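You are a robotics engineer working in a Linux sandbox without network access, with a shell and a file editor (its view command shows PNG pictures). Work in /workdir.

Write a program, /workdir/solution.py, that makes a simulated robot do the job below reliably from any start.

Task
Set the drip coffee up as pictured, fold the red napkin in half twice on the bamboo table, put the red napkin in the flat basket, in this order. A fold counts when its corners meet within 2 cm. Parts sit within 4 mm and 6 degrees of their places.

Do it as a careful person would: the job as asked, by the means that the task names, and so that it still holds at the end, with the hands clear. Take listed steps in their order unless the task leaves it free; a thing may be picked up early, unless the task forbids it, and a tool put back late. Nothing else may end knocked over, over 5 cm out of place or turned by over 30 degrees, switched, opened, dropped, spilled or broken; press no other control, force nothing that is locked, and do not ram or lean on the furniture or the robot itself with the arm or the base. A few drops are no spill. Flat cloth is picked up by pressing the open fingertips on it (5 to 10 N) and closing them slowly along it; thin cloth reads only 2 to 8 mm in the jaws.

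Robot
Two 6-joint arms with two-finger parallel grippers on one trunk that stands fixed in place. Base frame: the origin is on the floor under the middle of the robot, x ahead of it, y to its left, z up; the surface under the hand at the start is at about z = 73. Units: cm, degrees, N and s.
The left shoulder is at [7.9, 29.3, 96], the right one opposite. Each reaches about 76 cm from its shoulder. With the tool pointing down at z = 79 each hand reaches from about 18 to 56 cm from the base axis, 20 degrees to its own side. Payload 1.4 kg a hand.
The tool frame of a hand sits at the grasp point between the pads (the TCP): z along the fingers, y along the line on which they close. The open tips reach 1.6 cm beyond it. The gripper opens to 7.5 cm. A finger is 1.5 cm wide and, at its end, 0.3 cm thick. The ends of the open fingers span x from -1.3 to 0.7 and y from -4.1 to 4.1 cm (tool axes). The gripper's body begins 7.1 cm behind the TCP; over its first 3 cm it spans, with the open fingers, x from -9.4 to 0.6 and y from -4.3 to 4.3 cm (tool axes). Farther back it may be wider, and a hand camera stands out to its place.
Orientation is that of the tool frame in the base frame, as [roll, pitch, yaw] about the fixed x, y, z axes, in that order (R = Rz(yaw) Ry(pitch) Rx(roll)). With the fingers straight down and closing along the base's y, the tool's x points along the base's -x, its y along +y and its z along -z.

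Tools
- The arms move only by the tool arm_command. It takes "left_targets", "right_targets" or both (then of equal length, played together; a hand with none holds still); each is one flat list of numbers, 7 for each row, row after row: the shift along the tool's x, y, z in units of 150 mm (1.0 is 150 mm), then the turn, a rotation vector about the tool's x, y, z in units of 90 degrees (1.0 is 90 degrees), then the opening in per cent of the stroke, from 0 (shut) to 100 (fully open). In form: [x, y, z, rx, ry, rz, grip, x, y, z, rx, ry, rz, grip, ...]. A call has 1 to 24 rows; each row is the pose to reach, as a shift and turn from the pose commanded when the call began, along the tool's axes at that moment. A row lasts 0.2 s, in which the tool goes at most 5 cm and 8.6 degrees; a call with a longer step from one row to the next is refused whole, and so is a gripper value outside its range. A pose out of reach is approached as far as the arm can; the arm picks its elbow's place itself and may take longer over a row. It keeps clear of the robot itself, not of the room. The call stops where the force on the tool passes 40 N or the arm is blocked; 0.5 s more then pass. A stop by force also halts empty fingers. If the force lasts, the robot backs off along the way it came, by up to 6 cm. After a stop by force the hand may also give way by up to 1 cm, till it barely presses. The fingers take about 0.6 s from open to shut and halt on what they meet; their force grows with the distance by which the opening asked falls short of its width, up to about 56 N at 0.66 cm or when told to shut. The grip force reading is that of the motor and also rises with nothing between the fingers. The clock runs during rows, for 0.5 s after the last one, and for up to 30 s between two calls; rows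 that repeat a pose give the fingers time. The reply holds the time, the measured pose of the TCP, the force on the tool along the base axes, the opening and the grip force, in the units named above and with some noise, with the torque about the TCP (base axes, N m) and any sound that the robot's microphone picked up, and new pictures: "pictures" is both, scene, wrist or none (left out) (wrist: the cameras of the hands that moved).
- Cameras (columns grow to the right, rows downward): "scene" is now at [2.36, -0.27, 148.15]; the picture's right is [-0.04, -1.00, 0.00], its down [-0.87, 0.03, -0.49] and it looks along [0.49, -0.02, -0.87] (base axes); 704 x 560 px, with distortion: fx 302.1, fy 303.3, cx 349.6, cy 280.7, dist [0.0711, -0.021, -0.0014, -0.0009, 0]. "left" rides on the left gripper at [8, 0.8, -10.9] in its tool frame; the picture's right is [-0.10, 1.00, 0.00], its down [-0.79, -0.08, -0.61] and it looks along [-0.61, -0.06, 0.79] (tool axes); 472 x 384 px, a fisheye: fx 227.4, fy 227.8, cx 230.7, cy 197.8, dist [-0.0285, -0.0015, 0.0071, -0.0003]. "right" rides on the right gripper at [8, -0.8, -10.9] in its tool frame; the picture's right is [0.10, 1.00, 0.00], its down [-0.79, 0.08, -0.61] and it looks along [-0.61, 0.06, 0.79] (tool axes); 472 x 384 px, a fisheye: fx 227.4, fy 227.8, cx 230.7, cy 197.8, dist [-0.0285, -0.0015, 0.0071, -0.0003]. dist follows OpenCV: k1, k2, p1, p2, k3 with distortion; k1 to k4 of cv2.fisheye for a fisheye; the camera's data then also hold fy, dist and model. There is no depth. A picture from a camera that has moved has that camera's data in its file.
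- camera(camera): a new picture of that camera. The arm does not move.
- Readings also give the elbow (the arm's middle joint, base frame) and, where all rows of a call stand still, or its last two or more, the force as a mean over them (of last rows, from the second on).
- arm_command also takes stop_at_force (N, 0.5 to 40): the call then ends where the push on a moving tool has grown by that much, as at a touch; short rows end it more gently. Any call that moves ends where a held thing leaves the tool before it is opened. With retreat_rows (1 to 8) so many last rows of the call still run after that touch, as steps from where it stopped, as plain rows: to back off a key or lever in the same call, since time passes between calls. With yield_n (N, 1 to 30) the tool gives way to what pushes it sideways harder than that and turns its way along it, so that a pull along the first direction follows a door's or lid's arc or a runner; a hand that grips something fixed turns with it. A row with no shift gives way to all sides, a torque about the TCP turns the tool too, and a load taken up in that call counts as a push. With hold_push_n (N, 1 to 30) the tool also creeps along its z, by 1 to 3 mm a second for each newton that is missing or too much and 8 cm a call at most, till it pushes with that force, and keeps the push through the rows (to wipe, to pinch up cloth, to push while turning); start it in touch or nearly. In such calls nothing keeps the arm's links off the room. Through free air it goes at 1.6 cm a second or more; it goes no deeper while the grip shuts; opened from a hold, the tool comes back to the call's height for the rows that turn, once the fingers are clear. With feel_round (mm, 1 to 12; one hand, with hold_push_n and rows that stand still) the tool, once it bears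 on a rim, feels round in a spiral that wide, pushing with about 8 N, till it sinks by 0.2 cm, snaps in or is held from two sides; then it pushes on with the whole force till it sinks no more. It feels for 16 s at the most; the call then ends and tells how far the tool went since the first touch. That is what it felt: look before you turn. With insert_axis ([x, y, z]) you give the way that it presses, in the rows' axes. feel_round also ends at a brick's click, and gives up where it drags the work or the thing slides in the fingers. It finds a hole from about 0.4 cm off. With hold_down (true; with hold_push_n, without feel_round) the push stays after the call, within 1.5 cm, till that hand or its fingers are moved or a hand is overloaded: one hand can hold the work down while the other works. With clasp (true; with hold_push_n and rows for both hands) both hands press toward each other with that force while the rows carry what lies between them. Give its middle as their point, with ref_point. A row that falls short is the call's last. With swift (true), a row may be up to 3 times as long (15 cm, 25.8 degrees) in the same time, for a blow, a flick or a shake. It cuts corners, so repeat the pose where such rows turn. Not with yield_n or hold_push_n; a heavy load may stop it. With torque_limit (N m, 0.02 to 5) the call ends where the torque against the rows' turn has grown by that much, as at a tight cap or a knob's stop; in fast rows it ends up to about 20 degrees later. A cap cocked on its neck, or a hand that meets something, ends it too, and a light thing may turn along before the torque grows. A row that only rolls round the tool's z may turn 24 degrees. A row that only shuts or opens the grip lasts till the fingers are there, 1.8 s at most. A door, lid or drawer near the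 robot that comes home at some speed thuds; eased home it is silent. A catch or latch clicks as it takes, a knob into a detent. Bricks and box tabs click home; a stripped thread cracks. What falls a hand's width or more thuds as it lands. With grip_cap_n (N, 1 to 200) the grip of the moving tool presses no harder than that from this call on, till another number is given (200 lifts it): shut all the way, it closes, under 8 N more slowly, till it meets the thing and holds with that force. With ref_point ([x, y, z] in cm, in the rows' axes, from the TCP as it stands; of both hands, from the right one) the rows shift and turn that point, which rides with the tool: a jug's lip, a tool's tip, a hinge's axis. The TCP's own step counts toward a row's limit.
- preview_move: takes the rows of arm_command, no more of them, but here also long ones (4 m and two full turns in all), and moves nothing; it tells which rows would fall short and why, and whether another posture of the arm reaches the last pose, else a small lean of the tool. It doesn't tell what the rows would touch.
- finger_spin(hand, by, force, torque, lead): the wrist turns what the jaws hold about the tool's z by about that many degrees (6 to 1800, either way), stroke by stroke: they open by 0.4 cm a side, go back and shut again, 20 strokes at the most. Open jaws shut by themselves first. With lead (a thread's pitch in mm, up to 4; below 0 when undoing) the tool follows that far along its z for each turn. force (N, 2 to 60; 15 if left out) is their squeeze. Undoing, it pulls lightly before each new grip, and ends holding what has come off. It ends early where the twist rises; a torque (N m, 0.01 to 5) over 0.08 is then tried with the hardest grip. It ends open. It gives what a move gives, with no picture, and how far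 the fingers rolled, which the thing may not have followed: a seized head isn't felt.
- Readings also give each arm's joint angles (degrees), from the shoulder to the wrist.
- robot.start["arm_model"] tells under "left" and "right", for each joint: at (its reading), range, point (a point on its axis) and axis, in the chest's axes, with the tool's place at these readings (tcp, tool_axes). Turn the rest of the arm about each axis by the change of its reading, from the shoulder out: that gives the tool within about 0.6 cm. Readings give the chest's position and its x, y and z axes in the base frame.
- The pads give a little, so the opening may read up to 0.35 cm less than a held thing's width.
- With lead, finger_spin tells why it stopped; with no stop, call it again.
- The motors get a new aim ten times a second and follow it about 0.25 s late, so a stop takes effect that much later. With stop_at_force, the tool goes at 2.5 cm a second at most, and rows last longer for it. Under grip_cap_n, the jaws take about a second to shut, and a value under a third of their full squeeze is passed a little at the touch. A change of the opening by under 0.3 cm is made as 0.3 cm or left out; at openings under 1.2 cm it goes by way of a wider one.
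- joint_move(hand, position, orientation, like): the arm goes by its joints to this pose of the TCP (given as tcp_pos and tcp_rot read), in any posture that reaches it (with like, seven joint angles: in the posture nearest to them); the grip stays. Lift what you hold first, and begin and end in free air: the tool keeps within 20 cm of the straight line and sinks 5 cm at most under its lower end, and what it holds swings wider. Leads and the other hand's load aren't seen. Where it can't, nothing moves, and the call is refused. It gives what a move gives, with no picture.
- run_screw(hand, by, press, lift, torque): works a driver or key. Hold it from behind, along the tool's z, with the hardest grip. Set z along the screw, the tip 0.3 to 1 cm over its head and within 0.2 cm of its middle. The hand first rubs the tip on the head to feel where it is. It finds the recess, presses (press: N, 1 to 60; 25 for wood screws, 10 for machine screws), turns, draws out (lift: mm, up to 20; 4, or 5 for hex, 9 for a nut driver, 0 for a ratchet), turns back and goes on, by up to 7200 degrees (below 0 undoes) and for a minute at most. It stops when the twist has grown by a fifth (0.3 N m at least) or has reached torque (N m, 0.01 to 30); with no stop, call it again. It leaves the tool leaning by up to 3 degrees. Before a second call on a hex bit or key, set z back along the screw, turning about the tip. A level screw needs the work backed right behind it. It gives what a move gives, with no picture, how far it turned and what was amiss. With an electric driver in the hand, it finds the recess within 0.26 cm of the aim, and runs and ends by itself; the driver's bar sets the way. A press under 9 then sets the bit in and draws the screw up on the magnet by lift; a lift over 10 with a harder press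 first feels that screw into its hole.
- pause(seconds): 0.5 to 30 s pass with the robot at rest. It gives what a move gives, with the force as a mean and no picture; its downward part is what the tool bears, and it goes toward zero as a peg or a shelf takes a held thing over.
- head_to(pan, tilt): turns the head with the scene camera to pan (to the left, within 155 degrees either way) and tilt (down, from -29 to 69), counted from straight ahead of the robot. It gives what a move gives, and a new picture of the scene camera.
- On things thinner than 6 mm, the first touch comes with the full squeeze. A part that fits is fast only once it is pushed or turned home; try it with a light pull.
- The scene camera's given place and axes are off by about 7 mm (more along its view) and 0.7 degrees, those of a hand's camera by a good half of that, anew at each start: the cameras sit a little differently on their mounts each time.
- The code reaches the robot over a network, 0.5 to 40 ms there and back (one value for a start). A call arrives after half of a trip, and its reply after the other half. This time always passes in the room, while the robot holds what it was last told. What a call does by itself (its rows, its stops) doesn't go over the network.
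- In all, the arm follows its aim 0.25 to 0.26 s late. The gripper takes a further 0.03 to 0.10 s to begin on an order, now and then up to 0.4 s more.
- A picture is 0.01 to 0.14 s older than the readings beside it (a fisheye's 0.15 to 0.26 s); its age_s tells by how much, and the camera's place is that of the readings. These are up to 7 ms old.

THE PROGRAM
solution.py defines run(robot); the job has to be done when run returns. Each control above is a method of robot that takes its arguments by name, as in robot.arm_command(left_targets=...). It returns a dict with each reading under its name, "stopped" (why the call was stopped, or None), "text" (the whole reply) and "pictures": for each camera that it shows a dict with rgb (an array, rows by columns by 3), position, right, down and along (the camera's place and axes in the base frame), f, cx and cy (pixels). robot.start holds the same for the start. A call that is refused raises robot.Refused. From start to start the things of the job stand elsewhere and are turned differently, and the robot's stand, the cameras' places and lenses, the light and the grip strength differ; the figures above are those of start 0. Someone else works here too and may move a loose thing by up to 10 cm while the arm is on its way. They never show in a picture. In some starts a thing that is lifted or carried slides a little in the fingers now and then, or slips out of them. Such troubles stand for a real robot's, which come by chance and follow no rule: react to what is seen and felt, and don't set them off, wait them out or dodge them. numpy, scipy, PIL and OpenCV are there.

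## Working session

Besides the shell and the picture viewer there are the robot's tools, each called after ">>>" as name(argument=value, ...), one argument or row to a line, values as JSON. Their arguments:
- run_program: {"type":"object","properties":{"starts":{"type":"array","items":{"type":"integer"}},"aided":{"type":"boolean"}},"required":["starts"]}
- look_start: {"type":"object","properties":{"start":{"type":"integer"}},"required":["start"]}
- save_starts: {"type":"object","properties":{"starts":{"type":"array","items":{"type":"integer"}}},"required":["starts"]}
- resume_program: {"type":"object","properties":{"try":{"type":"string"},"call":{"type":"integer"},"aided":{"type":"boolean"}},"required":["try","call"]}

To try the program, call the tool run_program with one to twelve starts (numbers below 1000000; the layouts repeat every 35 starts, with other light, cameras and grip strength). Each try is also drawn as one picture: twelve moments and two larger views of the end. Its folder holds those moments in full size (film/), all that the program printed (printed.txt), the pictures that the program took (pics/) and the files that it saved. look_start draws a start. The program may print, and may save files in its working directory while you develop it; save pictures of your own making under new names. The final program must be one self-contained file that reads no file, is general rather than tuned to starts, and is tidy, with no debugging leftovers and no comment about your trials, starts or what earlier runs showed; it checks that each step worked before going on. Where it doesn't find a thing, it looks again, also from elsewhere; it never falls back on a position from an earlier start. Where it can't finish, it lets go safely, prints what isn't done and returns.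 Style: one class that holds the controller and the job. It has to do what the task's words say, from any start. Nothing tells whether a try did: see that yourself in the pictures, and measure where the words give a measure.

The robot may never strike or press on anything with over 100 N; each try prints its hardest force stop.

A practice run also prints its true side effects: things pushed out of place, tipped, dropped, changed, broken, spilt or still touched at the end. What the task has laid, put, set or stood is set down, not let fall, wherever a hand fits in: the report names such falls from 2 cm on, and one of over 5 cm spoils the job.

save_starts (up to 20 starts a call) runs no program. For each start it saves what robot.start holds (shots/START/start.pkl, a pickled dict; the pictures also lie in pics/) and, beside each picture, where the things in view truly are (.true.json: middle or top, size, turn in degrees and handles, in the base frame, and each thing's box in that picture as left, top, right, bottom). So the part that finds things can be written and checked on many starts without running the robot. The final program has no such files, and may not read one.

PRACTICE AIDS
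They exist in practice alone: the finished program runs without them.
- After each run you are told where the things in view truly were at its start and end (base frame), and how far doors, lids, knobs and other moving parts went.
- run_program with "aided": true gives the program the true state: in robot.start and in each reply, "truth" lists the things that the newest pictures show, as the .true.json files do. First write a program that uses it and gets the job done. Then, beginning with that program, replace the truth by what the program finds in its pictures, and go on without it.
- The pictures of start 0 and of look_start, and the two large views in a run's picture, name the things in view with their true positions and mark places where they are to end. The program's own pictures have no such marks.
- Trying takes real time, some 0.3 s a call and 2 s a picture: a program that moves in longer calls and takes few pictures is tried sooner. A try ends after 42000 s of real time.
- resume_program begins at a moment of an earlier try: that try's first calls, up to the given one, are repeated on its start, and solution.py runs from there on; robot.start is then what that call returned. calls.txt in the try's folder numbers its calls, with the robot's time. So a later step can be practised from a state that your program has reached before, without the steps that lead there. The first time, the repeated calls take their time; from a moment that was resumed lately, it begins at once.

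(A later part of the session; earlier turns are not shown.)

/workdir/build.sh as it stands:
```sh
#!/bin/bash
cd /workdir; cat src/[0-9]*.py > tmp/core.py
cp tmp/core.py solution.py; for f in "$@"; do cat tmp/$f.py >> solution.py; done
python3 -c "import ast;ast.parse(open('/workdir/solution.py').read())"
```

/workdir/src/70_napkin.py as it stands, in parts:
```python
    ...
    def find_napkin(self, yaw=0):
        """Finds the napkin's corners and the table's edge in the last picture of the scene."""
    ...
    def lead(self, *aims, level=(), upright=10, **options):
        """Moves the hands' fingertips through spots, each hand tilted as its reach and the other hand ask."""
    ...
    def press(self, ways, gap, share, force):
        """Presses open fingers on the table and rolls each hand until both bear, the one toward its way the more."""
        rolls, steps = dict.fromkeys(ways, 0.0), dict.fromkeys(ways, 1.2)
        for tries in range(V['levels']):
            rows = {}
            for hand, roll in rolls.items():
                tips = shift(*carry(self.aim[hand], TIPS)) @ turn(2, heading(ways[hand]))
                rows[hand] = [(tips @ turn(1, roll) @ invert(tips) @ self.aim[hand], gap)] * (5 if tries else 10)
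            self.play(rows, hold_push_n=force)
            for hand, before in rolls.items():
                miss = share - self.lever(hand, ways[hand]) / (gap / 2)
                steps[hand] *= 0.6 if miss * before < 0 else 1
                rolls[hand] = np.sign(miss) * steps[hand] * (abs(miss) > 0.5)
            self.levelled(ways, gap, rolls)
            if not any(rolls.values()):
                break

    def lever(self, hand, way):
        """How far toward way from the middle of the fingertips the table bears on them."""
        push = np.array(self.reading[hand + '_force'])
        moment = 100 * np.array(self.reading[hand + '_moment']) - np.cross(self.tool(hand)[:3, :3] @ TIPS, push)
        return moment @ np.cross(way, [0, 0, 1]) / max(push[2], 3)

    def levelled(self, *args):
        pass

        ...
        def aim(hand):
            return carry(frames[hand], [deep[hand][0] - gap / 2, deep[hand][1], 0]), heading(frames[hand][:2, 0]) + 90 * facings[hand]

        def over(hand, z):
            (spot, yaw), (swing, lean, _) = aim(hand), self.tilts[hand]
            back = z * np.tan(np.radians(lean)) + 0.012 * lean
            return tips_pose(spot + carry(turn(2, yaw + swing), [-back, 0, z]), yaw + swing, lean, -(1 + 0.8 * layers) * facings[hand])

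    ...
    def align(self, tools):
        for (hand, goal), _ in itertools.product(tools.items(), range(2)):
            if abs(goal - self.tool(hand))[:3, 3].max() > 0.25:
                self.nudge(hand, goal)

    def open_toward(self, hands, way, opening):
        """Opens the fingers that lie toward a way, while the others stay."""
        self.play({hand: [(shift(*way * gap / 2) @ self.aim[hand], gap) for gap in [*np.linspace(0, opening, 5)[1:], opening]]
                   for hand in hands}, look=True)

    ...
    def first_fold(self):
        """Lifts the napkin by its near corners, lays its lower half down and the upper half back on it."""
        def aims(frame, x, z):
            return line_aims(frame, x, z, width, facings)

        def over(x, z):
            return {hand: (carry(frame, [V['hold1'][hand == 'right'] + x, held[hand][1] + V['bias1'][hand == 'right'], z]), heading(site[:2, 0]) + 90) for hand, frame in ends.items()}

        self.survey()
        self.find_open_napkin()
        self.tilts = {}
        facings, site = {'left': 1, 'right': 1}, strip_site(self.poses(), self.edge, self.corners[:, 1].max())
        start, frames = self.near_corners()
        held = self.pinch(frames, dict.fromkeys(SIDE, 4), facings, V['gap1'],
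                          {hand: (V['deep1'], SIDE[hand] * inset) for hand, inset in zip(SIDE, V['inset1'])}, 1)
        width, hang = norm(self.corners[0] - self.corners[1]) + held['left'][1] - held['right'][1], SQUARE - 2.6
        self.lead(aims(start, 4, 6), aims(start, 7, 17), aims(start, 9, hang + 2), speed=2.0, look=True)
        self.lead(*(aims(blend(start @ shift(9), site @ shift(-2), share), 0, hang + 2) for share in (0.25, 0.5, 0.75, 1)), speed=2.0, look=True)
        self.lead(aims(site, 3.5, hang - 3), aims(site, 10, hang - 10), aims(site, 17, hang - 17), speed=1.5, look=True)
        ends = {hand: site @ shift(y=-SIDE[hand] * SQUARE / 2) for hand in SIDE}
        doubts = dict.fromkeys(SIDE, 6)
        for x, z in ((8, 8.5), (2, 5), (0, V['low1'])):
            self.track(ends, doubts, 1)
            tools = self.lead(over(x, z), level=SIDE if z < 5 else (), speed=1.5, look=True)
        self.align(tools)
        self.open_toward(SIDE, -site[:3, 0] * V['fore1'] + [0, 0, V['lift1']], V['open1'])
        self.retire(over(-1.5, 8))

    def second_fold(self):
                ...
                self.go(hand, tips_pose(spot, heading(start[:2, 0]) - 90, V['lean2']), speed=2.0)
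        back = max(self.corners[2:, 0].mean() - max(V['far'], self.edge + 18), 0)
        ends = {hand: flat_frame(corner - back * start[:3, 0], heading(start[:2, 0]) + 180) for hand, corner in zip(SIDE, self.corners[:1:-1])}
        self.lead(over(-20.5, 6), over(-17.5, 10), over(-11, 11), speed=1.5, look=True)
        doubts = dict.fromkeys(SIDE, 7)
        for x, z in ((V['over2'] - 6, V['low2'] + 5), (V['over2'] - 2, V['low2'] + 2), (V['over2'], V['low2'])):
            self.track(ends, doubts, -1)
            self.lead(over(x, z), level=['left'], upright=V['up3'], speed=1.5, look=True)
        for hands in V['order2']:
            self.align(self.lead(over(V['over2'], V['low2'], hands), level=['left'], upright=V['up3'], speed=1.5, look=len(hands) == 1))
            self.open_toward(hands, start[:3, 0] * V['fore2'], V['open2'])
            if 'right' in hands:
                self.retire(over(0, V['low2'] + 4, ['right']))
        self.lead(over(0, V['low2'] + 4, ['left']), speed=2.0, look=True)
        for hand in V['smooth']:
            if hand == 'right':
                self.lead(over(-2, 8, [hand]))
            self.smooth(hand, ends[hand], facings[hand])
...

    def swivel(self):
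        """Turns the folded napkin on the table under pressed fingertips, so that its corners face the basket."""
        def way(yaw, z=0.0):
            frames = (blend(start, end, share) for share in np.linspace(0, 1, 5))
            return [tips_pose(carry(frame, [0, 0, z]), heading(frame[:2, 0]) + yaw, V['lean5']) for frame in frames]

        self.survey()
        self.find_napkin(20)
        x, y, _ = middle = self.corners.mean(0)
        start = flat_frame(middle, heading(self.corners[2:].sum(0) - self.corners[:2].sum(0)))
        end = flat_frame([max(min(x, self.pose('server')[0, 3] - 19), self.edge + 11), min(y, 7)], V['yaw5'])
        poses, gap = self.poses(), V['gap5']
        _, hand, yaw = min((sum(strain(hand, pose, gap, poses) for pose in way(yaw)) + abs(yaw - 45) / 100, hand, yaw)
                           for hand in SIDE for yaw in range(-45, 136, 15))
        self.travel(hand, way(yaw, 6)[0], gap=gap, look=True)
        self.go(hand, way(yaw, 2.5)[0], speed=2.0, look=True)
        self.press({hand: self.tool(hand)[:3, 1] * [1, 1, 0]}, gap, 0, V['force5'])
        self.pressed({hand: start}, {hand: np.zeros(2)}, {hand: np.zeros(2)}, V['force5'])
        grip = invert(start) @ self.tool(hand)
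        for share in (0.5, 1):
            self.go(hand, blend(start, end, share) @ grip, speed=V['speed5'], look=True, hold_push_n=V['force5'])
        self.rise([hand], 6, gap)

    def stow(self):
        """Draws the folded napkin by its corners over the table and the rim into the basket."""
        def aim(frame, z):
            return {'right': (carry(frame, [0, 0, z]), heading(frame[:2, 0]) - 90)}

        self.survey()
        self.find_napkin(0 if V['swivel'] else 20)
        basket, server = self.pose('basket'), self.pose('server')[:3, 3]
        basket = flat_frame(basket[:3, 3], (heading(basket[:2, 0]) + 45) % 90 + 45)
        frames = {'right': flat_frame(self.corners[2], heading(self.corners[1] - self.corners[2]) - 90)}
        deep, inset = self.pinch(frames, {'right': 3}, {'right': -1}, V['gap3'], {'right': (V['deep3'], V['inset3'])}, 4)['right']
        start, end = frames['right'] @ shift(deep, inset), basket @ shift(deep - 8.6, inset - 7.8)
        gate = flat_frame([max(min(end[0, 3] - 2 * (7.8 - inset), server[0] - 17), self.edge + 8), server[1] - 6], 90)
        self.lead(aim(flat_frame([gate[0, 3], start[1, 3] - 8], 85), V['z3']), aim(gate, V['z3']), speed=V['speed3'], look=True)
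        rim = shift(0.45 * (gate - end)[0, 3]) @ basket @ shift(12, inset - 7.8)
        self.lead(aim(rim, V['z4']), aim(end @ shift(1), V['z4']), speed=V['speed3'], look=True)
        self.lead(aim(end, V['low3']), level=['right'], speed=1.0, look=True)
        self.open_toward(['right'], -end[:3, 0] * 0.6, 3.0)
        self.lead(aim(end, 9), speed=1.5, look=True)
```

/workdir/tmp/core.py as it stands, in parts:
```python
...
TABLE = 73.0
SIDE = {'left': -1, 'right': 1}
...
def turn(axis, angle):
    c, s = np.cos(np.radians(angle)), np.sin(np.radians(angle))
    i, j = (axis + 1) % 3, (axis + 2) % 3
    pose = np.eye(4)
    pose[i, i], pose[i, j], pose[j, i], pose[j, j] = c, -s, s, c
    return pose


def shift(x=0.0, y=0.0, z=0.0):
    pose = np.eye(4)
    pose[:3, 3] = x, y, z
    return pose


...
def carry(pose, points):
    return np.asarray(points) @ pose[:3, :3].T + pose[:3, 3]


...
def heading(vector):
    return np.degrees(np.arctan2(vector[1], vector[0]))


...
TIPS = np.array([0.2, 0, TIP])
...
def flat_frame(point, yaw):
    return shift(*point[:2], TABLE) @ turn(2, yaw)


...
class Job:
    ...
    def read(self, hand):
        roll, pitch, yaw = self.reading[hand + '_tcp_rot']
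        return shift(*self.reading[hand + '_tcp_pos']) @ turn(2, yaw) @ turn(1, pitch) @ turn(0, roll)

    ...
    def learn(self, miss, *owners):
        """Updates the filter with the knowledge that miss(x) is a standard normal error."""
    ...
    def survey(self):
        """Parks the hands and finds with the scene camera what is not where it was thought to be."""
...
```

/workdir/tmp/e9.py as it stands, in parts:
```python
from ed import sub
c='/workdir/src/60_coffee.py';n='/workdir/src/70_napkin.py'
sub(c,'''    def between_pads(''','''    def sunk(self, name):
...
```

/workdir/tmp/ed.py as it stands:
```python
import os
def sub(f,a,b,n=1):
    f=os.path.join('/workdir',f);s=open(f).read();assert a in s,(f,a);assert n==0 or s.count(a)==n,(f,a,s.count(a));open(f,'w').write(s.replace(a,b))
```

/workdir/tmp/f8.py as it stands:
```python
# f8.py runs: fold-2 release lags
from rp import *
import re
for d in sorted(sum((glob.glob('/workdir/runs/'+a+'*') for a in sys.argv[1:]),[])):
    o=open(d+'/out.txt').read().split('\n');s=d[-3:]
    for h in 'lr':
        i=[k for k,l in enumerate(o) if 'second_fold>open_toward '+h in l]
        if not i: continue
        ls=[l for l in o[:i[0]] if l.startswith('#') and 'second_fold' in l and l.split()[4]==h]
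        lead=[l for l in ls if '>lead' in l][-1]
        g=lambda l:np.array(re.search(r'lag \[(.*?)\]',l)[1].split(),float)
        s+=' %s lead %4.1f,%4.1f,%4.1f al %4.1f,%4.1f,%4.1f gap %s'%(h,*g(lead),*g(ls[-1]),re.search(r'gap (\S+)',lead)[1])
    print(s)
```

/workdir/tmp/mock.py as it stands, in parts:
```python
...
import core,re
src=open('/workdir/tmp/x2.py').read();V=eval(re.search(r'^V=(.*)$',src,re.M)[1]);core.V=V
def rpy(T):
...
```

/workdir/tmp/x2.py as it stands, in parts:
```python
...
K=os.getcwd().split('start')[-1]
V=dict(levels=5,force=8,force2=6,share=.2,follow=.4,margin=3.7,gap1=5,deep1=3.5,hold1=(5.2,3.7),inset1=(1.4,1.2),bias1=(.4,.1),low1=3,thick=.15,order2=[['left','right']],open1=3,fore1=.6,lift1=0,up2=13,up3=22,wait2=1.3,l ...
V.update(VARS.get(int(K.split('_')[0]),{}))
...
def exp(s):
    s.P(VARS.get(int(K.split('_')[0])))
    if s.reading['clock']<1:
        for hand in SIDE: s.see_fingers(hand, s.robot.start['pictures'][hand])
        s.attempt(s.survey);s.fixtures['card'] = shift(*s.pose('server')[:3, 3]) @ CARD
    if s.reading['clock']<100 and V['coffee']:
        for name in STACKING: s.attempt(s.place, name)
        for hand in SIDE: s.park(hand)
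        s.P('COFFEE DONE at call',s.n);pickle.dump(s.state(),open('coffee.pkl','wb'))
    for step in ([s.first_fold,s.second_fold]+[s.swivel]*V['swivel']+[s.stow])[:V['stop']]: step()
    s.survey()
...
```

```bash
cd /workdir; cp src/70_napkin.py tmp/70_v10.py
cd tmp; python3 - <<'E'
from ed import sub
f='/workdir/src/70_napkin.py'
s=open(f).read()
a=s.index('    def swivel(self):');b=s.index('    def stow(self):')
s=s[:a]+s[b:]
open(f,'w').write(s)
sub(f,"self.find_napkin(0 if V['swivel'] else 20)","self.find_napkin(20)")
sub(f,'''    def open_toward(self''','''    def slacken(self, frames):
        """Shifts the hands' frames toward each other, by more than the taut cloth holds the hands back."""
        way = turn(2, heading((frames['left'] - frames['right'])[:2, 3]))[:3, 0]
        pull = np.mean([side * way @ (self.read(hand) - self.aim[hand])[:3, 3] for hand, side in SIDE.items()])
        for hand, side in SIDE.items():
            frames[hand] = shift(*side * way * (pull + V['slack']) * (pull > 0.15)) @ frames[hand]

    def open_toward(self''')
sub(f,'''        self.align(tools)
        self.open_toward(SIDE, -site''','''        self.slacken(ends)
        self.align(self.lead(over(0, V['low1']), level=SIDE, speed=1.0))
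        self.open_toward(SIDE, -site''')
sub(f,"            tools = self.lead(over(x, z), level=SIDE if z < 5","            self.lead(over(x, z), level=SIDE if z < 5")
sub(f,'''            if not any(rolls.values()):
                break
''','''            if not any(rolls.values()):
                break
        for hand in (hand for hand, roll in rolls.items() if not roll):
            self.learn(lambda x: self.on_table(hand, ways[hand], x), hand)

    def on_table(self, hand, way, x):
        """The misfit of a pressed hand whose finger toward way stands on the cloth, and the other on the table."""
        tool = self.tool(hand, x)
        roll = np.degrees(tool[2, 1]) * np.sign(tool[:3, 1] @ way)
        return np.array([(carry(tool, TIPS)[2] - TABLE - 0.05) / 0.25, (roll - 1.3) / 1.0])
''')
sub(f,'''        for hands in V['order2']:
''','''        self.slacken(ends)
        for hands in V['order2']:
''')
f='/workdir/tmp/x2.py'
sub(f,"[s.first_fold,s.second_fold]+[s.swivel]*V['swivel']+[s.stow]","[s.first_fold,s.second_fold,s.stow]")
sub(f,"levels=5,","levels=8,slack=.25,")
sub(f,"hold1=(5.2,3.7)","hold1=(5.1,3.3)")
sub(f,"bias1=(.4,.1)","bias1=(.2,.3)")
sub(f,"order2=[['left','right']]","order2=[['right'],['left']]")
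sub(f,"out2=(-.3,.3)","out2=(.2,-.3)")
sub(f,"over2=-.7,low2=3.5","over2=-1.1,low2=5")
sub(f,"swivel=0,gap5=6,force5=5,lean5=0,yaw5=-95,speed5=1.5,","")
E
cat lay.py | head -20; sed -n '/^def cloth_spots/,$p' ../src/35_search.py
```

```text
import json,glob,numpy as np
def T(s):
    d={}
    for f in glob.glob('/workdir/shots/%d/pics/*scene.true.json'%s):
        j=json.load(open(f));j=j if isinstance(j,list) else j['things']
        for t in j: d[t['name']]=t
    return d
if __name__=='__main__':
  for s in range(35):
    d=T(s);C=np.array(d['red napkin']['own_corners']);sv=d.get('coffee server');b=d.get('flat basket');t=d.get('bamboo table',{'top':[36.5]})
    P=[d[n]['centre'] for n in ('small tumbler','phin cup','milk pot','small tea cup','phin lid','phin press') if n in d]
    print(s,'edge %.0f'%(t['top'][0]-36.5),'nap %.0f,%.0f y%.0f'%(*C.mean(0)[:2],np.degrees(np.arctan2(*(C[3]+C[2]-C[0]-C[1])[1::-1]))),'srv',sv and '%.0f,%.0f y%.0f'%(*sv['centre'][:2],sv['yaw']),'bsk',b and '%.0f,%.0f y%.0f'%(*b['centre'][:2],b['yaw']),'part ymax %.0f'%max(p[1] for p in P))
def cloth_spots(picture, camera):
    """The spots that the largest patch of red and white check covers."""
    planes, clear = from_above(picture, camera)
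    light, blue, red = np.moveaxis(planes, 2, 0)
    pink = (blue + 0.7 * red > 0.135) & (light + 1.5 * red > 0.35) & clear
    check = cv2.blur((pink & (red > 0.08)).astype(np.float32), (11, 11)) > 0.2
    mask = pink & (cv2.dilate(check.astype(np.uint8), np.ones((13, 13), np.uint8)) > 0)
    count, labels = cv2.connectedComponents(mask.astype(np.uint8))
    return GRID[labels == 1 + np.argmax(np.bincount(labels[mask] - 1, minlength=1))] if count > 1 else GRID[:0, 0]


def cloth_corners(spots, yaw):
    """The corners of a patch, counter-clockwise from the near left as seen along yaw, and its frame."""
    (x, y), _, angle = cv2.minAreaRect(spots[:, :2].astype(np.float32))
    frame = shift(x, y, TABLE) @ turn(2, yaw + (angle - yaw + 45) % 90 - 45)
    return spots[np.argmax(carry(invert(frame), spots)[:, :2] @ np.sign(CORNERS[:, :2]).T, axis=0)], frame


def table_edge(picture, camera, y):
    """How far ahead the table begins near y."""
    light = np.median(from_above(picture, camera)[0][:, abs(GRID[0, :, 1] - y) < 22, 0], axis=1)[:150]
    return GRID[3 + np.argmax((light[6:] - light[:-6]) * light[6:] ** 2), 0, 0]
```

```bash
cd /workdir/tmp; python3 - <<'E'
from ed import sub
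f='/workdir/src/70_napkin.py'
sub(f,'''        self.survey()
        self.find_napkin(20)
        basket, server = self.pose('basket'), self.pose('server')[:3, 3]
        basket = flat_frame(basket[:3, 3], (heading(basket[:2, 0]) + 45) % 90 + 45)
''','''        def in_basket(x):
            pose = self.pose('basket')
            return flat_frame(pose[:3, 3], (heading(pose[:2, 0]) + 45) % 90 + 45) @ shift(x, inset - 7.8)

        self.survey()
        self.find_napkin(20)
        server = self.pose('server')[:3, 3]
''')
sub(f,'''        start, end = frames['right'] @ shift(deep, inset), basket @ shift(deep - 8.6, inset - 7.8)
''','''        start, end = frames['right'] @ shift(deep, inset), in_basket(deep - 8.6)
''')
sub(f,'''        rim = shift(0.45 * (gate - end)[0, 3]) @ basket @ shift(12, inset - 7.8)
        self.lead(aim(rim, V['z4']), aim(end @ shift(1), V['z4']), speed=V['speed3'], look=True)
''','''        self.lead(aim(shift(0.45 * (gate - end)[0, 3]) @ in_basket(12), V['z4']), speed=V['speed3'], look=True)
        self.lead(aim(in_basket(deep - 7.6), V['z4']), speed=V['speed3'], look=True)
        end = in_basket(deep - 8.6)
''')
E
cat > vars.py <<'E'

H=dict(low2=6.5,over2=-2.1)
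M=dict(inset3=6.5)
VARS={665:dict(),666:H,667:M,668:H|M,671:H,672:M,674:H|M,675:dict()}
E
cd ..; ./build.sh dbg vars x2; cd tmp; python3 mock.py 0 9 2>&1 | tail -12
```

```text
0 t166 n82  | fir  at [43. 24.] th10 | sec  | sto   [([-9,28,0]),([36,25,0])] [([0,31,0])] [([0,22,0])] [([0,10,0])]
9 t164 n83  | fir  at [53. 13.] th10 | sec  | sto   [([-24,40,0]),([12,37,0])] [([0,25,0])] [([0,22,0])] [([0,22,0])]
```

>>> run_program(
  starts=[665,666,667,668,671,672,674,675],
  aided=true,
)

```text
start 665: the program ran to its end; ended at 1068 s after 448 calls; force stops 0; side effects: guest pot is still touched; picture: runs/035_start665/film.png
truly, at the start (base frame, cm): coffee server middle [54.8, -5.6, 73.9], turned -92.0 degrees; small tumbler middle [38.6, 1.0, 76.9], turned -78.0 degrees; phin cup middle [31.9, -9.8, 76.0], turned -90.0 degrees; phin press middle [29.8, 2.6, 75.0], turned -76.0 degrees; phin lid middle [42.6, -7.6, 74.5], turned -97.0 degrees; milk pot middle [32.0, -17.5, 75.3], turned -90.0 degrees; small tea cup middle [42.6, -16.1, 75.1], turned -94.0 degrees; red napkin middle [46.7, 19.9, 73.0], its own corners [[30.3, 34.8, 73.1], [31.8, 4.6, 73.1], [62.1, 5.6, 73.1], [60.6, 35.8, 73.1]], 100% lying open; bamboo table top [60.0, 36.5, 73.0], turned -90.0 degrees; guest basket top [43.6, -31.4, 73.4], turned -91.0 degrees; flat basket middle [43.6, -31.4, 74.2], turned -91.0 degrees
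truly, at the end (base frame, cm): coffee server middle [44.3, -8.0, 73.9], turned -143.0 degrees; small tumbler middle [51.8, -4.1, 77.1], turned -37.0 degrees; phin cup middle [57.5, -1.4, 76.2], turned 69.0 degrees; phin press middle [60.1, 0.9, 74.6], turned 15.0 degrees; phin lid middle [64.5, 1.7, 74.5], turned -100.0 degrees; milk pot middle [42.4, -13.8, 77.2], turned 99.0 degrees; small tea cup middle [30.1, -22.6, 75.1], turned 0.0 degrees; red napkin middle [46.7, 19.9, 73.0], its own corners [[30.3, 34.8, 73.1], [31.8, 4.6, 73.1], [62.1, 5.6, 73.1], [60.6, 35.8, 73.1]], 100% lying open; bamboo table top [60.0, 36.5, 73.0], turned -90.0 degrees; guest basket top [43.5, -32.1, 73.4], turned -89.0 degrees; flat basket middle [43.5, -32.1, 74.2], turned -89.0 degrees; coffee leaflet middle [77.1, -5.3, 86.3], turned -90.0 degrees

start 666: the program ran to its end; ended at 659 s after 291 calls; force stops 0; side effects: none; picture: runs/035_start666/film.png
truly, at the start (base frame, cm): coffee server middle [61.7, -20.1, 73.9], turned -80.0 degrees; small tumbler middle [44.4, -10.0, 76.9], turned -99.0 degrees; phin cup middle [39.4, -19.6, 76.0], turned -87.0 degrees; phin press middle [34.0, -7.3, 75.0], turned -93.0 degrees; phin lid middle [48.2, -19.2, 74.5], turned -87.0 degrees; milk pot middle [39.4, -28.5, 75.3], turned -84.0 degrees; small tea cup middle [48.8, -27.9, 75.1], turned -84.0 degrees; red napkin middle [52.0, 11.3, 73.0], its own corners [[34.8, 25.3, 73.1], [38.0, -4.8, 73.1], [68.2, -2.1, 73.1], [65.0, 27.9, 73.1]], 100% lying open; bamboo table top [65.0, 26.5, 73.0], turned -90.0 degrees; guest basket top [48.1, -43.2, 73.4], turned -91.0 degrees; flat basket middle [48.1, -43.2, 74.2], turned -91.0 degrees
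truly, at the end (base frame, cm): coffee server middle [61.7, -20.1, 73.9], turned -80.0 degrees; small tumbler middle [60.9, -16.4, 78.1], turned -114.0 degrees; phin cup middle [60.9, -16.4, 84.5], turned -115.0 degrees; phin lid middle [60.9, -16.4, 88.4], turned -86.0 degrees; milk pot middle [66.0, -24.2, 76.5], turned 56.0 degrees; small tea cup middle [59.1, -25.5, 76.3], turned -62.0 degrees; red napkin middle [47.6, -42.8, 74.2], its own corners [[55.0, -38.0, 73.5], [56.5, -38.5, 74.1], [56.5, -38.0, 74.1], [51.0, -33.6, 75.8]], 29% lying open; bamboo table top [65.0, 26.5, 73.0], turned -90.0 degrees; guest basket top [48.1, -43.2, 73.4], turned -91.0 degrees; flat basket middle [48.1, -43.2, 74.2], turned -91.0 degrees

start 667: the program ran to its end; ended at 283 s after 115 calls; force stops 0; side effects: none; picture: runs/035_start667/film.png
truly, at the start (base frame, cm): coffee server middle [61.3, -5.0, 73.9], turned -93.0 degrees; small tumbler middle [43.8, 0.7, 76.9], turned -10.0 degrees; phin cup middle [38.0, -8.7, 76.0], turned -90.0 degrees; phin press middle [35.6, 1.7, 75.0], turned 104.0 degrees; phin lid middle [46.1, -8.8, 74.5], turned -90.0 degrees; milk pot middle [36.4, -16.2, 75.3], turned -86.0 degrees; small tea cup middle [43.9, -16.3, 75.1], turned -89.0 degrees; red napkin middle [46.4, 21.7, 73.0], its own corners [[31.4, 38.1, 73.1], [30.1, 7.9, 73.1], [60.4, 6.0, 73.1], [61.7, 36.2, 73.1]], 100% lying open; bamboo table top [65.0, 36.5, 73.0], turned -90.0 degrees; guest basket top [45.3, -32.7, 73.4], turned -99.0 degrees; flat basket middle [45.3, -32.7, 74.2], turned -99.0 degrees
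truly, at the end (base frame, cm): coffee server middle [61.3, -5.0, 73.9], turned -93.0 degrees; small tumbler middle [61.6, -1.3, 78.1], turned -17.0 degrees; phin cup middle [61.6, -1.4, 84.5], turned -50.0 degrees; phin lid middle [61.6, -1.4, 88.4], turned -75.0 degrees; milk pot middle [39.5, -17.2, 75.1], turned -87.0 degrees; small tea cup middle [45.0, -16.5, 75.1], turned -78.0 degrees; red napkin middle [46.4, 21.7, 73.0], its own corners [[31.4, 38.1, 73.1], [30.1, 7.9, 73.1], [60.4, 6.0, 73.1], [61.7, 36.2, 73.1]], 100% lying open; bamboo table top [65.0, 36.5, 73.0], turned -90.0 degrees; guest basket top [45.3, -32.7, 73.4], turned -99.0 degrees; flat basket middle [45.3, -32.7, 74.2], turned -99.0 degrees

start 668: the program ran to its end; ended at 591 s after 268 calls; force stops 0; side effects: none; picture: runs/035_start668/film.png
truly, at the start (base frame, cm): coffee server middle [61.6, -13.7, 73.9], turned -80.0 degrees; small tumbler middle [47.4, -5.9, 76.9], turned -63.0 degrees; phin cup middle [37.1, -13.2, 76.0], turned -85.0 degrees; phin press middle [37.7, -2.9, 75.0], turned -145.0 degrees; phin lid middle [47.8, -14.0, 74.5], turned -90.0 degrees; milk pot middle [37.3, -22.0, 75.3], turned -95.0 degrees; small tea cup middle [46.6, -21.5, 75.1], turned -89.0 degrees; red napkin middle [50.1, 17.5, 73.0], its own corners [[33.8, 32.6, 73.1], [35.1, 2.3, 73.1], [65.4, 3.0, 73.1], [64.1, 33.3, 73.1]], 100% lying open; bamboo table top [65.0, 31.5, 73.0], turned -90.0 degrees; guest basket top [53.9, -37.5, 73.4], turned -92.0 degrees; flat basket middle [53.9, -37.5, 74.2], turned -92.0 degrees
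truly, at the end (base frame, cm): coffee server middle [61.8, -13.6, 73.9], turned -79.0 degrees; small tumbler middle [61.2, -9.9, 78.1], turned -72.0 degrees; phin cup middle [61.2, -9.9, 84.5], turned -113.0 degrees; phin lid middle [61.2, -9.8, 88.4], turned -91.0 degrees; milk pot middle [66.3, -17.6, 76.5], turned -67.0 degrees; small tea cup middle [59.2, -18.9, 76.3], turned -61.0 degrees; red napkin middle [53.2, -38.2, 74.0], its own corners [[58.6, -30.0, 73.5], [52.0, -33.1, 74.6], [50.6, -31.5, 74.5], [58.9, -31.2, 73.5]], 24% lying open; bamboo table top [65.0, 31.5, 73.0], turned -90.0 degrees; guest basket top [53.9, -37.5, 73.4], turned -92.0 degrees; flat basket middle [53.9, -37.5, 74.2], turned -92.0 degrees

start 671: the program ran to its end; ended at 557 s after 245 calls; force stops 0; side effects: none; picture: runs/035_start671/film.png
truly, at the start (base frame, cm): coffee server middle [56.1, -22.8, 73.9], turned -94.0 degrees; small tumbler middle [38.5, -13.8, 76.9], turned -152.0 degrees; phin cup middle [31.0, -23.6, 76.0], turned -172.0 degrees; phin press middle [29.7, -13.2, 75.0], turned -174.0 degrees; phin lid middle [42.5, -23.5, 74.5], turned -86.0 degrees; milk pot middle [33.9, -31.6, 75.3], turned -95.0 degrees; small tea cup middle [42.5, -32.3, 75.1], turned -91.0 degrees; red napkin middle [45.2, 7.6, 73.0], its own corners [[29.3, 23.1, 73.1], [29.8, -7.2, 73.1], [60.2, -7.3, 73.1], [59.6, 23.0, 73.1]], 100% lying open; bamboo table top [60.0, 21.5, 73.0], turned -90.0 degrees; guest basket top [42.6, -47.4, 73.4], turned -85.0 degrees; flat basket middle [42.6, -47.4, 74.2], turned -85.0 degrees
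truly, at the end (base frame, cm): coffee server middle [56.1, -22.8, 73.9], turned -94.0 degrees; small tumbler middle [56.4, -19.3, 78.1], turned -167.0 degrees; phin cup middle [56.3, -19.3, 84.5], turned 137.0 degrees; phin lid middle [56.2, -19.3, 88.4], turned -86.0 degrees; milk pot middle [59.4, -27.9, 76.5], turned 20.0 degrees; small tea cup middle [52.3, -27.3, 76.3], turned -54.0 degrees; red napkin middle [42.6, -47.9, 74.2], its own corners [[48.3, -40.6, 73.6], [51.8, -43.4, 73.5], [51.9, -43.5, 73.5], [47.8, -41.2, 73.5]], 27% lying open; bamboo table top [60.0, 21.5, 73.0], turned -90.0 degrees; guest basket top [42.6, -47.4, 73.4], turned -85.0 degrees; flat basket middle [42.6, -47.4, 74.2], turned -85.0 degrees; teal t-shirt middle [51.6, 50.5, 73.2], its own corners (two of the hem, then the upper outer ends) [[29.7, 32.3, 73.2], [27.3, 65.5, 73.2], [61.3, 76.5, 73.3], [64.8, 26.2, 73.3]], the middle of its top edge [71.8, 52.0, 73.2], 100% lying open

start 672: the program ran to its end; ended at 715 s after 305 calls; force stops 0; side effects: none; picture: runs/035_start672/film.png
truly, at the start (base frame, cm): coffee server middle [51.9, -24.5, 73.9], turned -72.0 degrees; small tumbler middle [37.8, -15.2, 76.9], turned -92.0 degrees; phin cup middle [28.8, -23.8, 76.0], turned -84.0 degrees; phin press middle [27.2, -12.2, 75.0], turned -81.0 degrees; phin lid middle [37.8, -23.9, 74.5], turned -89.0 degrees; milk pot middle [26.5, -32.3, 75.3], turned -83.0 degrees; small tea cup middle [36.4, -32.7, 75.1], turned -111.0 degrees; red napkin middle [37.5, 6.6, 73.0], its own corners [[22.8, 23.2, 73.1], [21.0, -7.0, 73.1], [51.3, -9.3, 73.1], [53.0, 20.9, 73.1]], 100% lying open; bamboo table top [55.0, 21.5, 73.0], turned -90.0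 degrees; guest basket top [35.7, -47.6, 73.4], turned -91.0 degrees; flat basket middle [35.7, -47.6, 74.2], turned -91.0 degrees; coffee leaflet middle [75.1, -23.7, 86.3], turned -97.0 degrees
truly, at the end (base frame, cm): coffee server middle [52.0, -24.4, 73.9], turned -72.0 degrees; small tumbler middle [50.9, -21.0, 78.1], turned -104.0 degrees; phin cup middle [51.0, -20.9, 84.5], turned -139.0 degrees; phin lid middle [51.0, -20.9, 88.4], turned -86.0 degrees; milk pot middle [57.0, -27.8, 76.5], turned 34.0 degrees; small tea cup middle [50.2, -30.1, 76.3], turned 13.0 degrees; red napkin middle [37.1, -48.1, 74.1], its own corners [[42.5, -42.2, 73.6], [44.9, -41.5, 75.7], [40.1, -40.0, 75.0], [43.1, -41.6, 73.5]], 26% lying open; bamboo table top [55.0, 21.5, 73.0], turned -90.0 degrees; guest basket top [35.7, -47.6, 73.4], turned -91.0 degrees; flat basket middle [35.7, -47.6, 74.2], turned -91.0 degrees; teal t-shirt middle [46.6, 50.5, 73.2], its own corners (two of the hem, then the upper outer ends) [[24.7, 32.3, 73.2], [22.3, 65.5, 73.2], [56.3, 76.5, 73.3], [59.8, 26.2, 73.3]], the middle of its top edge [66.8, 52.0, 73.2], 100% lying open

start 674: the program ran to its end; ended at 503 s after 218 calls; force stops 0; side effects: none; picture: runs/035_start674/film.png
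truly, at the start (base frame, cm): coffee server middle [64.5, -24.0, 73.9], turned -90.0 degrees; small tumbler middle [50.0, -13.8, 76.9], turned -97.0 degrees; phin cup middle [43.4, -23.8, 76.0], turned -170.0 degrees; phin press middle [40.1, -12.7, 75.0], turned -91.0 degrees; phin lid middle [52.5, -22.0, 74.5], turned -80.0 degrees; milk pot middle [40.1, -34.0, 75.3], turned -90.0 degrees; small tea cup middle [51.0, -32.2, 75.1], turned -83.0 degrees; red napkin middle [53.2, 6.3, 73.0], its own corners [[39.0, 23.4, 73.1], [36.3, -6.7, 73.1], [66.5, -10.1, 73.1], [69.2, 20.0, 73.1]], 100% lying open; bamboo table top [70.0, 21.5, 73.0], turned -90.0 degrees; guest basket top [54.0, -48.4, 73.4], turned -94.0 degrees; flat basket middle [54.0, -48.4, 74.2], turned -94.0 degrees
truly, at the end (base frame, cm): coffee server middle [64.7, -24.0, 73.9], turned -89.0 degrees; small tumbler middle [64.8, -20.4, 78.1], turned -107.0 degrees; phin cup middle [64.9, -20.3, 84.5], turned -166.0 degrees; phin lid middle [64.9, -20.3, 88.4], turned -78.0 degrees; milk pot middle [68.4, -28.8, 76.5], turned -41.0 degrees; small tea cup middle [61.3, -28.9, 76.3], turned -38.0 degrees; red napkin middle [54.2, -49.3, 73.9], its own corners [[61.7, -45.6, 73.6], [61.4, -42.8, 74.0], [60.7, -41.1, 74.4], [61.5, -42.6, 73.6]], 27% lying open; bamboo table top [70.0, 21.5, 73.0], turned -90.0 degrees; guest basket top [54.0, -48.4, 73.4], turned -94.0 degrees; flat basket middle [54.0, -48.4, 74.2], turned -94.0 degrees

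start 675: the program ran to its end; ended at 605 s after 265 calls; force stops 0; side effects: none; picture: runs/035_start675/film.png
truly, at the start (base frame, cm): coffee server middle [65.5, -5.9, 73.9], turned -104.0 degrees; small tumbler middle [48.7, 1.6, 76.9], turned -78.0 degrees; phin cup middle [37.9, -9.3, 76.0], turned -79.0 degrees; phin press middle [35.5, 0.6, 75.0], turned -106.0 degrees; phin lid middle [47.7, -9.4, 74.5], turned -79.0 degrees; milk pot middle [38.8, -17.6, 75.3], turned -77.0 degrees; small tea cup middle [47.5, -17.4, 75.1], turned -91.0 degrees; red napkin middle [48.2, 22.8, 73.0], its own corners [[32.7, 38.7, 73.1], [32.4, 8.4, 73.1], [62.8, 7.6, 73.1], [63.0, 37.8, 73.1]], 100% lying open; bamboo table top [65.0, 36.5, 73.0], turned -90.0 degrees; guest basket top [45.8, -32.6, 73.4], turned -92.0 degrees; flat basket middle [45.8, -32.6, 74.2], turned -92.0 degrees
truly, at the end (base frame, cm): coffee server middle [65.6, -5.9, 73.9], turned -104.0 degrees; small tumbler middle [66.6, -2.3, 78.1], turned -74.0 degrees; phin cup middle [66.7, -2.2, 84.5], turned -57.0 degrees; phin lid middle [66.7, -2.0, 88.4], turned -77.0 degrees; milk pot middle [67.9, -11.4, 76.5], turned -61.0 degrees; small tea cup middle [60.8, -9.7, 76.3], turned -87.0 degrees; red napkin middle [45.6, -32.7, 74.1], its own corners [[53.3, -26.3, 73.5], [52.4, -26.3, 73.7], [52.6, -25.8, 74.2], [52.4, -25.3, 73.5]], 27% lying open; bamboo table top [65.0, 36.5, 73.0], turned -90.0 degrees; guest basket top [45.8, -32.6, 73.4], turned -92.0 degrees; flat basket middle [45.8, -32.6, 74.2], turned -92.0 degrees
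```

```bash
cd /workdir
cd tmp; python3 sm.py 035 2>&1 | cut -c1-130; for s in 665 667; do echo $s; grep -n ">>" ../runs/035_start$s/out.txt | cut -c1-120; done
```

```text
665 {} the pot does not go into its place
666 {'low2': 6.5, 'over2': -2.1} 
   F1 #165 a  5 0-3 -0.3,-0.9, 0.9 | 1-2  0.8,-1.5, 0.1 
   opn#192 a 11 0-3 -0.2, 0.0, 0.5 | 1-2  1.2,-0.3, 0.4 | 2-3 -3.8, 1.8, 1.6 MAX 4.5 xy 4.2
   smo#195 a 15 0-3 -0.2, 0.4, 0.0 | 1-2  0.7,-0.3, 0.2 | 2-3 -0.1, 1.9, 0.9 MAX 2.1 xy 1.9
   F2 #202 a 15 0-3 -0.3, 0.4, 0.0 | 1-2  0.5,-0.1, 0.2 | 2-3  0.0, 1.6, 0.9 MAX 1.9 xy 1.6
   pin#208 a 31 0-3  0.0, 0.4, 0.0 | 1-2  0.4, 0.0, 0.1 | 2-3  1.5,-0.3, 0.9 MAX 2.2 xy 1.9
   END#215 a  7 0-3  3.4,-4.9,-2.3 | 1-2 -0.1,-0.5, 0.0 | 2-3  4.9,-5.1,-1.7 MAX 7.6 xy 7.4
667 {'inset3': 6.5} the pot has been moved
668 {'low2': 6.5, 'over2': -2.1, 'inset3': 6.5} 
   F1 #149 a 11 0-3 -0.1,-0.1, 0.2 | 1-2  1.0, 0.0, 0.1 
   opn#176 a 17 0-3 -0.1, 0.7, 0.0 | 1-2  2.4,-0.3, 1.9 | 2-3 -9.7, 0.3, 0.8 MAX 9.8 xy 9.8
   smo#179 a 21 0-3 -0.3, 1.1, 0.0 | 1-2  1.7,-0.2,-0.3 | 2-3 -9.5, 0.5, 0.9 MAX 9.6 xy 9.6
   F2 #186 a 26 0-3 -0.3, 1.2, 0.0 | 1-2  1.7,-0.7,-0.3 | 2-3 -9.5, 0.8, 0.9 MAX 9.6 xy 9.5
   pin#192 a 34 0-3 -0.2, 1.2, 0.0 | 1-2  1.6,-0.7, 0.3 | 2-3 -9.0, 0.6, 0.9 MAX 9.0 xy 9.0
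   END#199 a  9 0-3 -0.1, 1.2, 0.0 | 1-2  1.1,-1.8, 0.1 | 2-3 -8.2, 1.0, 1.0 MAX 8.4 xy 8.3
671 {'low2': 6.5, 'over2': -2.1} 
   F1 #138 a  8 0-3  0.3,-1.2, 0.9 | 1-2  1.2,-0.9, 0.2 
   opn#165 a 13 0-3  0.3,-0.3, 0.3 | 1-2  0.7, 0.9, 0.1 | 2-3  2.0,-3.5, 0.4 MAX 4.1 xy 4.0
   smo#168 a 16 0-3  0.4,-0.2, 0.1 | 1-2  0.7, 0.7, 0.0 | 2-3  2.1,-3.4, 0.4 MAX 4.1 xy 4.0
   F2 #175 a 19 0-3  0.4, 0.1, 0.0 | 1-2  0.2,-0.1,-0.1 | 2-3  3.0,-1.4, 0.4 MAX 3.5 xy 3.5
   pin#181 a 26 0-3  0.4, 0.0, 0.0 | 1-2 -0.5, 1.5, 0.4 | 2-3  4.0,-4.3, 0.0 MAX 5.9 xy 5.9
   END#188 a  7 0-3  0.6, 0.5, 0.1 | 1-2 -0.1, 0.1, 0.0 | 2-3  3.8,-2.8, 0.0 MAX 4.7 xy 4.7
672 {'inset3': 6.5} 
   F1 #172 a  6 0-3 -1.6,-0.2, 0.2 | 1-2  0.3,-1.4, 0.1 
   opn#199 a 18 0-3 -1.3, 0.2, 0.1 | 1-2  7.1,-0.9, 3.3 | 2-3 -6.3, 1.2, 0.1 MAX 7.8 xy 7.1
   smo#202 a 17 0-3 -1.3, 0.3, 0.1 | 1-2  5.9,-1.1, 1.5 | 2-3 -4.1, 1.7, 0.1 MAX 6.2 xy 6.0
   F2 #209 a 18 0-3 -1.3, 0.3, 0.1 | 1-2  6.8,-1.8, 0.5 | 2-3 -4.6, 2.4, 0.1 MAX 7.0 xy 7.0
   pin#215 a 15 0-3 -0.7,-0.2, 0.1 | 1-2  6.0,-1.8, 0.2 | 2-3 -3.1, 1.6, 0.2 MAX 6.3 xy 6.3
   END#222 a  2 0-3 -0.6,-0.6, 0.1 | 1-2  4.7,-1.7, 0.7 | 2-3 -2.9, 1.7, 1.5 MAX 5.1 xy 5.0
674 {'low2': 6.5, 'over2': -2.1, 'inset3': 6.5} 
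   F1 #111 a  9 0-3 -0.2,-4.2, 0.0 | 1-2  1.3,-2.0, 0.1 
   opn#138 a  5 0-3  0.9,-4.1, 0.0 | 1-2  1.7,-2.6, 0.1 | 2-3 -2.0, 1.3, 0.7 MAX 6.1 xy 6.1
   smo#141 a  7 0-3  1.0,-4.1, 0.0 | 1-2  1.6,-2.4,-0.3 | 2-3 -1.7, 1.1, 0.5 MAX 5.8 xy 5.8
   F2 #148 a 11 0-3  0.9,-4.1, 0.0 | 1-2  1.6,-2.4,-0.3 | 2-3 -1.7, 1.2, 0.5 MAX 5.9 xy 5.8
   pin#154 a 15 0-3  1.1,-3.9, 0.0 | 1-2  1.0,-1.7,-0.1 | 2-3 -1.0, 0.6, 0.5 MAX 5.0 xy 5.0
   END#161 a-10 0-3  0.7,-2.9, 0.0 | 1-2  1.0,-1.6,-0.4 | 2-3 -1.0, 1.3, 0.8 MAX 4.7 xy 4.6
675 {} 
   F1 #147 a  9 0-3 -0.0,-1.0, 0.2 | 1-2  1.2,-1.7, 0.2 
   opn#174 a 15 0-3 -0.1,-0.1, 0.1 | 1-2  0.5,-0.9,-1.1 | 2-3 -1.8, 1.2, 1.5 MAX 2.6 xy 2.1
   smo#177 a 15 0-3 -0.1,-0.1, 0.1 | 1-2  0.3,-0.8,-0.4 | 2-3 -1.5, 1.1, 0.6 MAX 1.9 xy 1.8
   F2 #184 a 23 0-3 -0.2, 0.1, 0.0 | 1-2  0.3,-0.8,-0.4 | 2-3 -1.6, 1.3, 0.6 MAX 2.2 xy 2.1
   pin#190 a 25 0-3  0.5,-0.4, 0.0 | 1-2 -0.1,-0.3,-0.4 | 2-3 -0.3,-0.2, 0.8 MAX 1.1 xy 0.9
   END#197 a -1 0-3  0.9,-1.0, 0.0 | 1-2 -0.2,-0.5,-0.5 | 2-3  0.2,-0.5, 0.7 MAX 1.3 xy 1.3
665
242:>> the pot does not go into its place
368:>> the pot does not go into its place
496:>> the pot does not go into its place
626:>> the pot does not go into its place
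736:>> the pot does not go into its place
842:>> the pot does not go into its place
861:>> imeError(f'the {name} does not go into its place')
667
7:>> the tumbler has been moved
145:>> the pot slipped out of the fingers
152:>> the pot has been moved
157:>> the pot has been moved
162:>> the pot has been moved
167:>> the pot has been moved
172:>> the pot has been moved
191:>> , in take
```

```bash
cd /workdir/tmp; python3 f7.py 035; python3 f8.py 035; for s in 666 668 671 672 674 675; do echo $s $(grep ">>" ../runs/035_start$s/out.txt | cut -c1-60); done
```

```text
666 l lead -0.0,-0.1, 0.2 al -0.0,-0.1, 0.2 r lead -0.1, 0.1, 0.1 al -0.1, 0.1, 0.1 | along  0.0  1.3 > -0.3  0.8 out -5.1 -3.7 > -0.9 -1.5
668 l lead -0.0, 0.1,-0.4 al -0.0, 0.0,-0.3 r lead  0.1, 0.0,-0.1 al  0.1, 0.0,-0.1 | along  0.1  0.9 > -0.1  1.0 out -5.5 -3.7 > -0.1  0.0
671 l lead -0.0,-0.1, 0.2 al -0.0,-0.1, 0.2 r lead  0.1,-0.0, 0.2 al  0.1,-0.0, 0.2 | along  0.2  1.4 >  0.3  1.2 out -5.4 -3.9 > -1.2 -0.9
672 l lead  0.1, 0.0, 0.2 al  0.0, 0.0, 0.0 r lead  0.0,-0.0, 0.0 al  0.0,-0.0, 0.0 | along -3.7  1.5 > -1.6  0.3 out -2.4 -3.3 > -0.2 -1.4
674 l lead -0.1,-0.0,-0.1 al -0.1,-0.0,-0.1 r lead  0.0, 0.1, 0.1 al  0.0, 0.1, 0.1 | along -0.6  2.0 > -0.2  1.3 out -9.3 -4.5 > -4.2 -2.0
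675 l lead -0.1, 0.1,-0.4 al -0.1, 0.1,-0.4 r lead  0.0, 0.1, 0.1 al  0.0, 0.1, 0.1 | along  0.1  1.2 > -0.0  1.2 out -5.7 -4.0 > -1.0 -1.7
665
666 l lead -0.2, 0.0, 0.1 al -0.2, 0.0, 0.1 gap 0.36 r lead -0.0, 0.0, 0.5 al -0.1,-0.1, 0.5 gap 0.17
667
668 l lead -0.2, 0.0, 0.0 al -0.2, 0.0, 0.0 gap 0.16 r lead -0.1, 0.2, 0.5 al -0.0, 0.2, 0.6 gap 0.25
671 l lead  0.0, 0.0,-0.0 al  0.0, 0.0,-0.0 gap 0.19 r lead -0.1,-0.0, 0.3 al -0.2,-0.1, 0.3 gap 0.21
672 l lead -0.1,-0.1, 0.1 al -0.1,-0.1, 0.1 gap 0.2 r lead -0.1, 0.1,-0.3 al -0.2, 0.1,-0.3 gap 0.25
674 l lead  0.2, 0.1, 0.2 al  0.2, 0.1, 0.2 gap 0.18 r lead -0.1,-0.1, 0.2 al -0.1,-0.1, 0.2 gap 1.09
675 l lead -0.1, 0.1, 0.1 al -0.1, 0.1, 0.1 gap 0.19 r lead  0.0, 0.2, 0.3 al -0.0, 0.1, 0.2 gap 1.1
666 >> the pot does not go into its place
668
671
672 >> the pot does not go into its place
674
675
```

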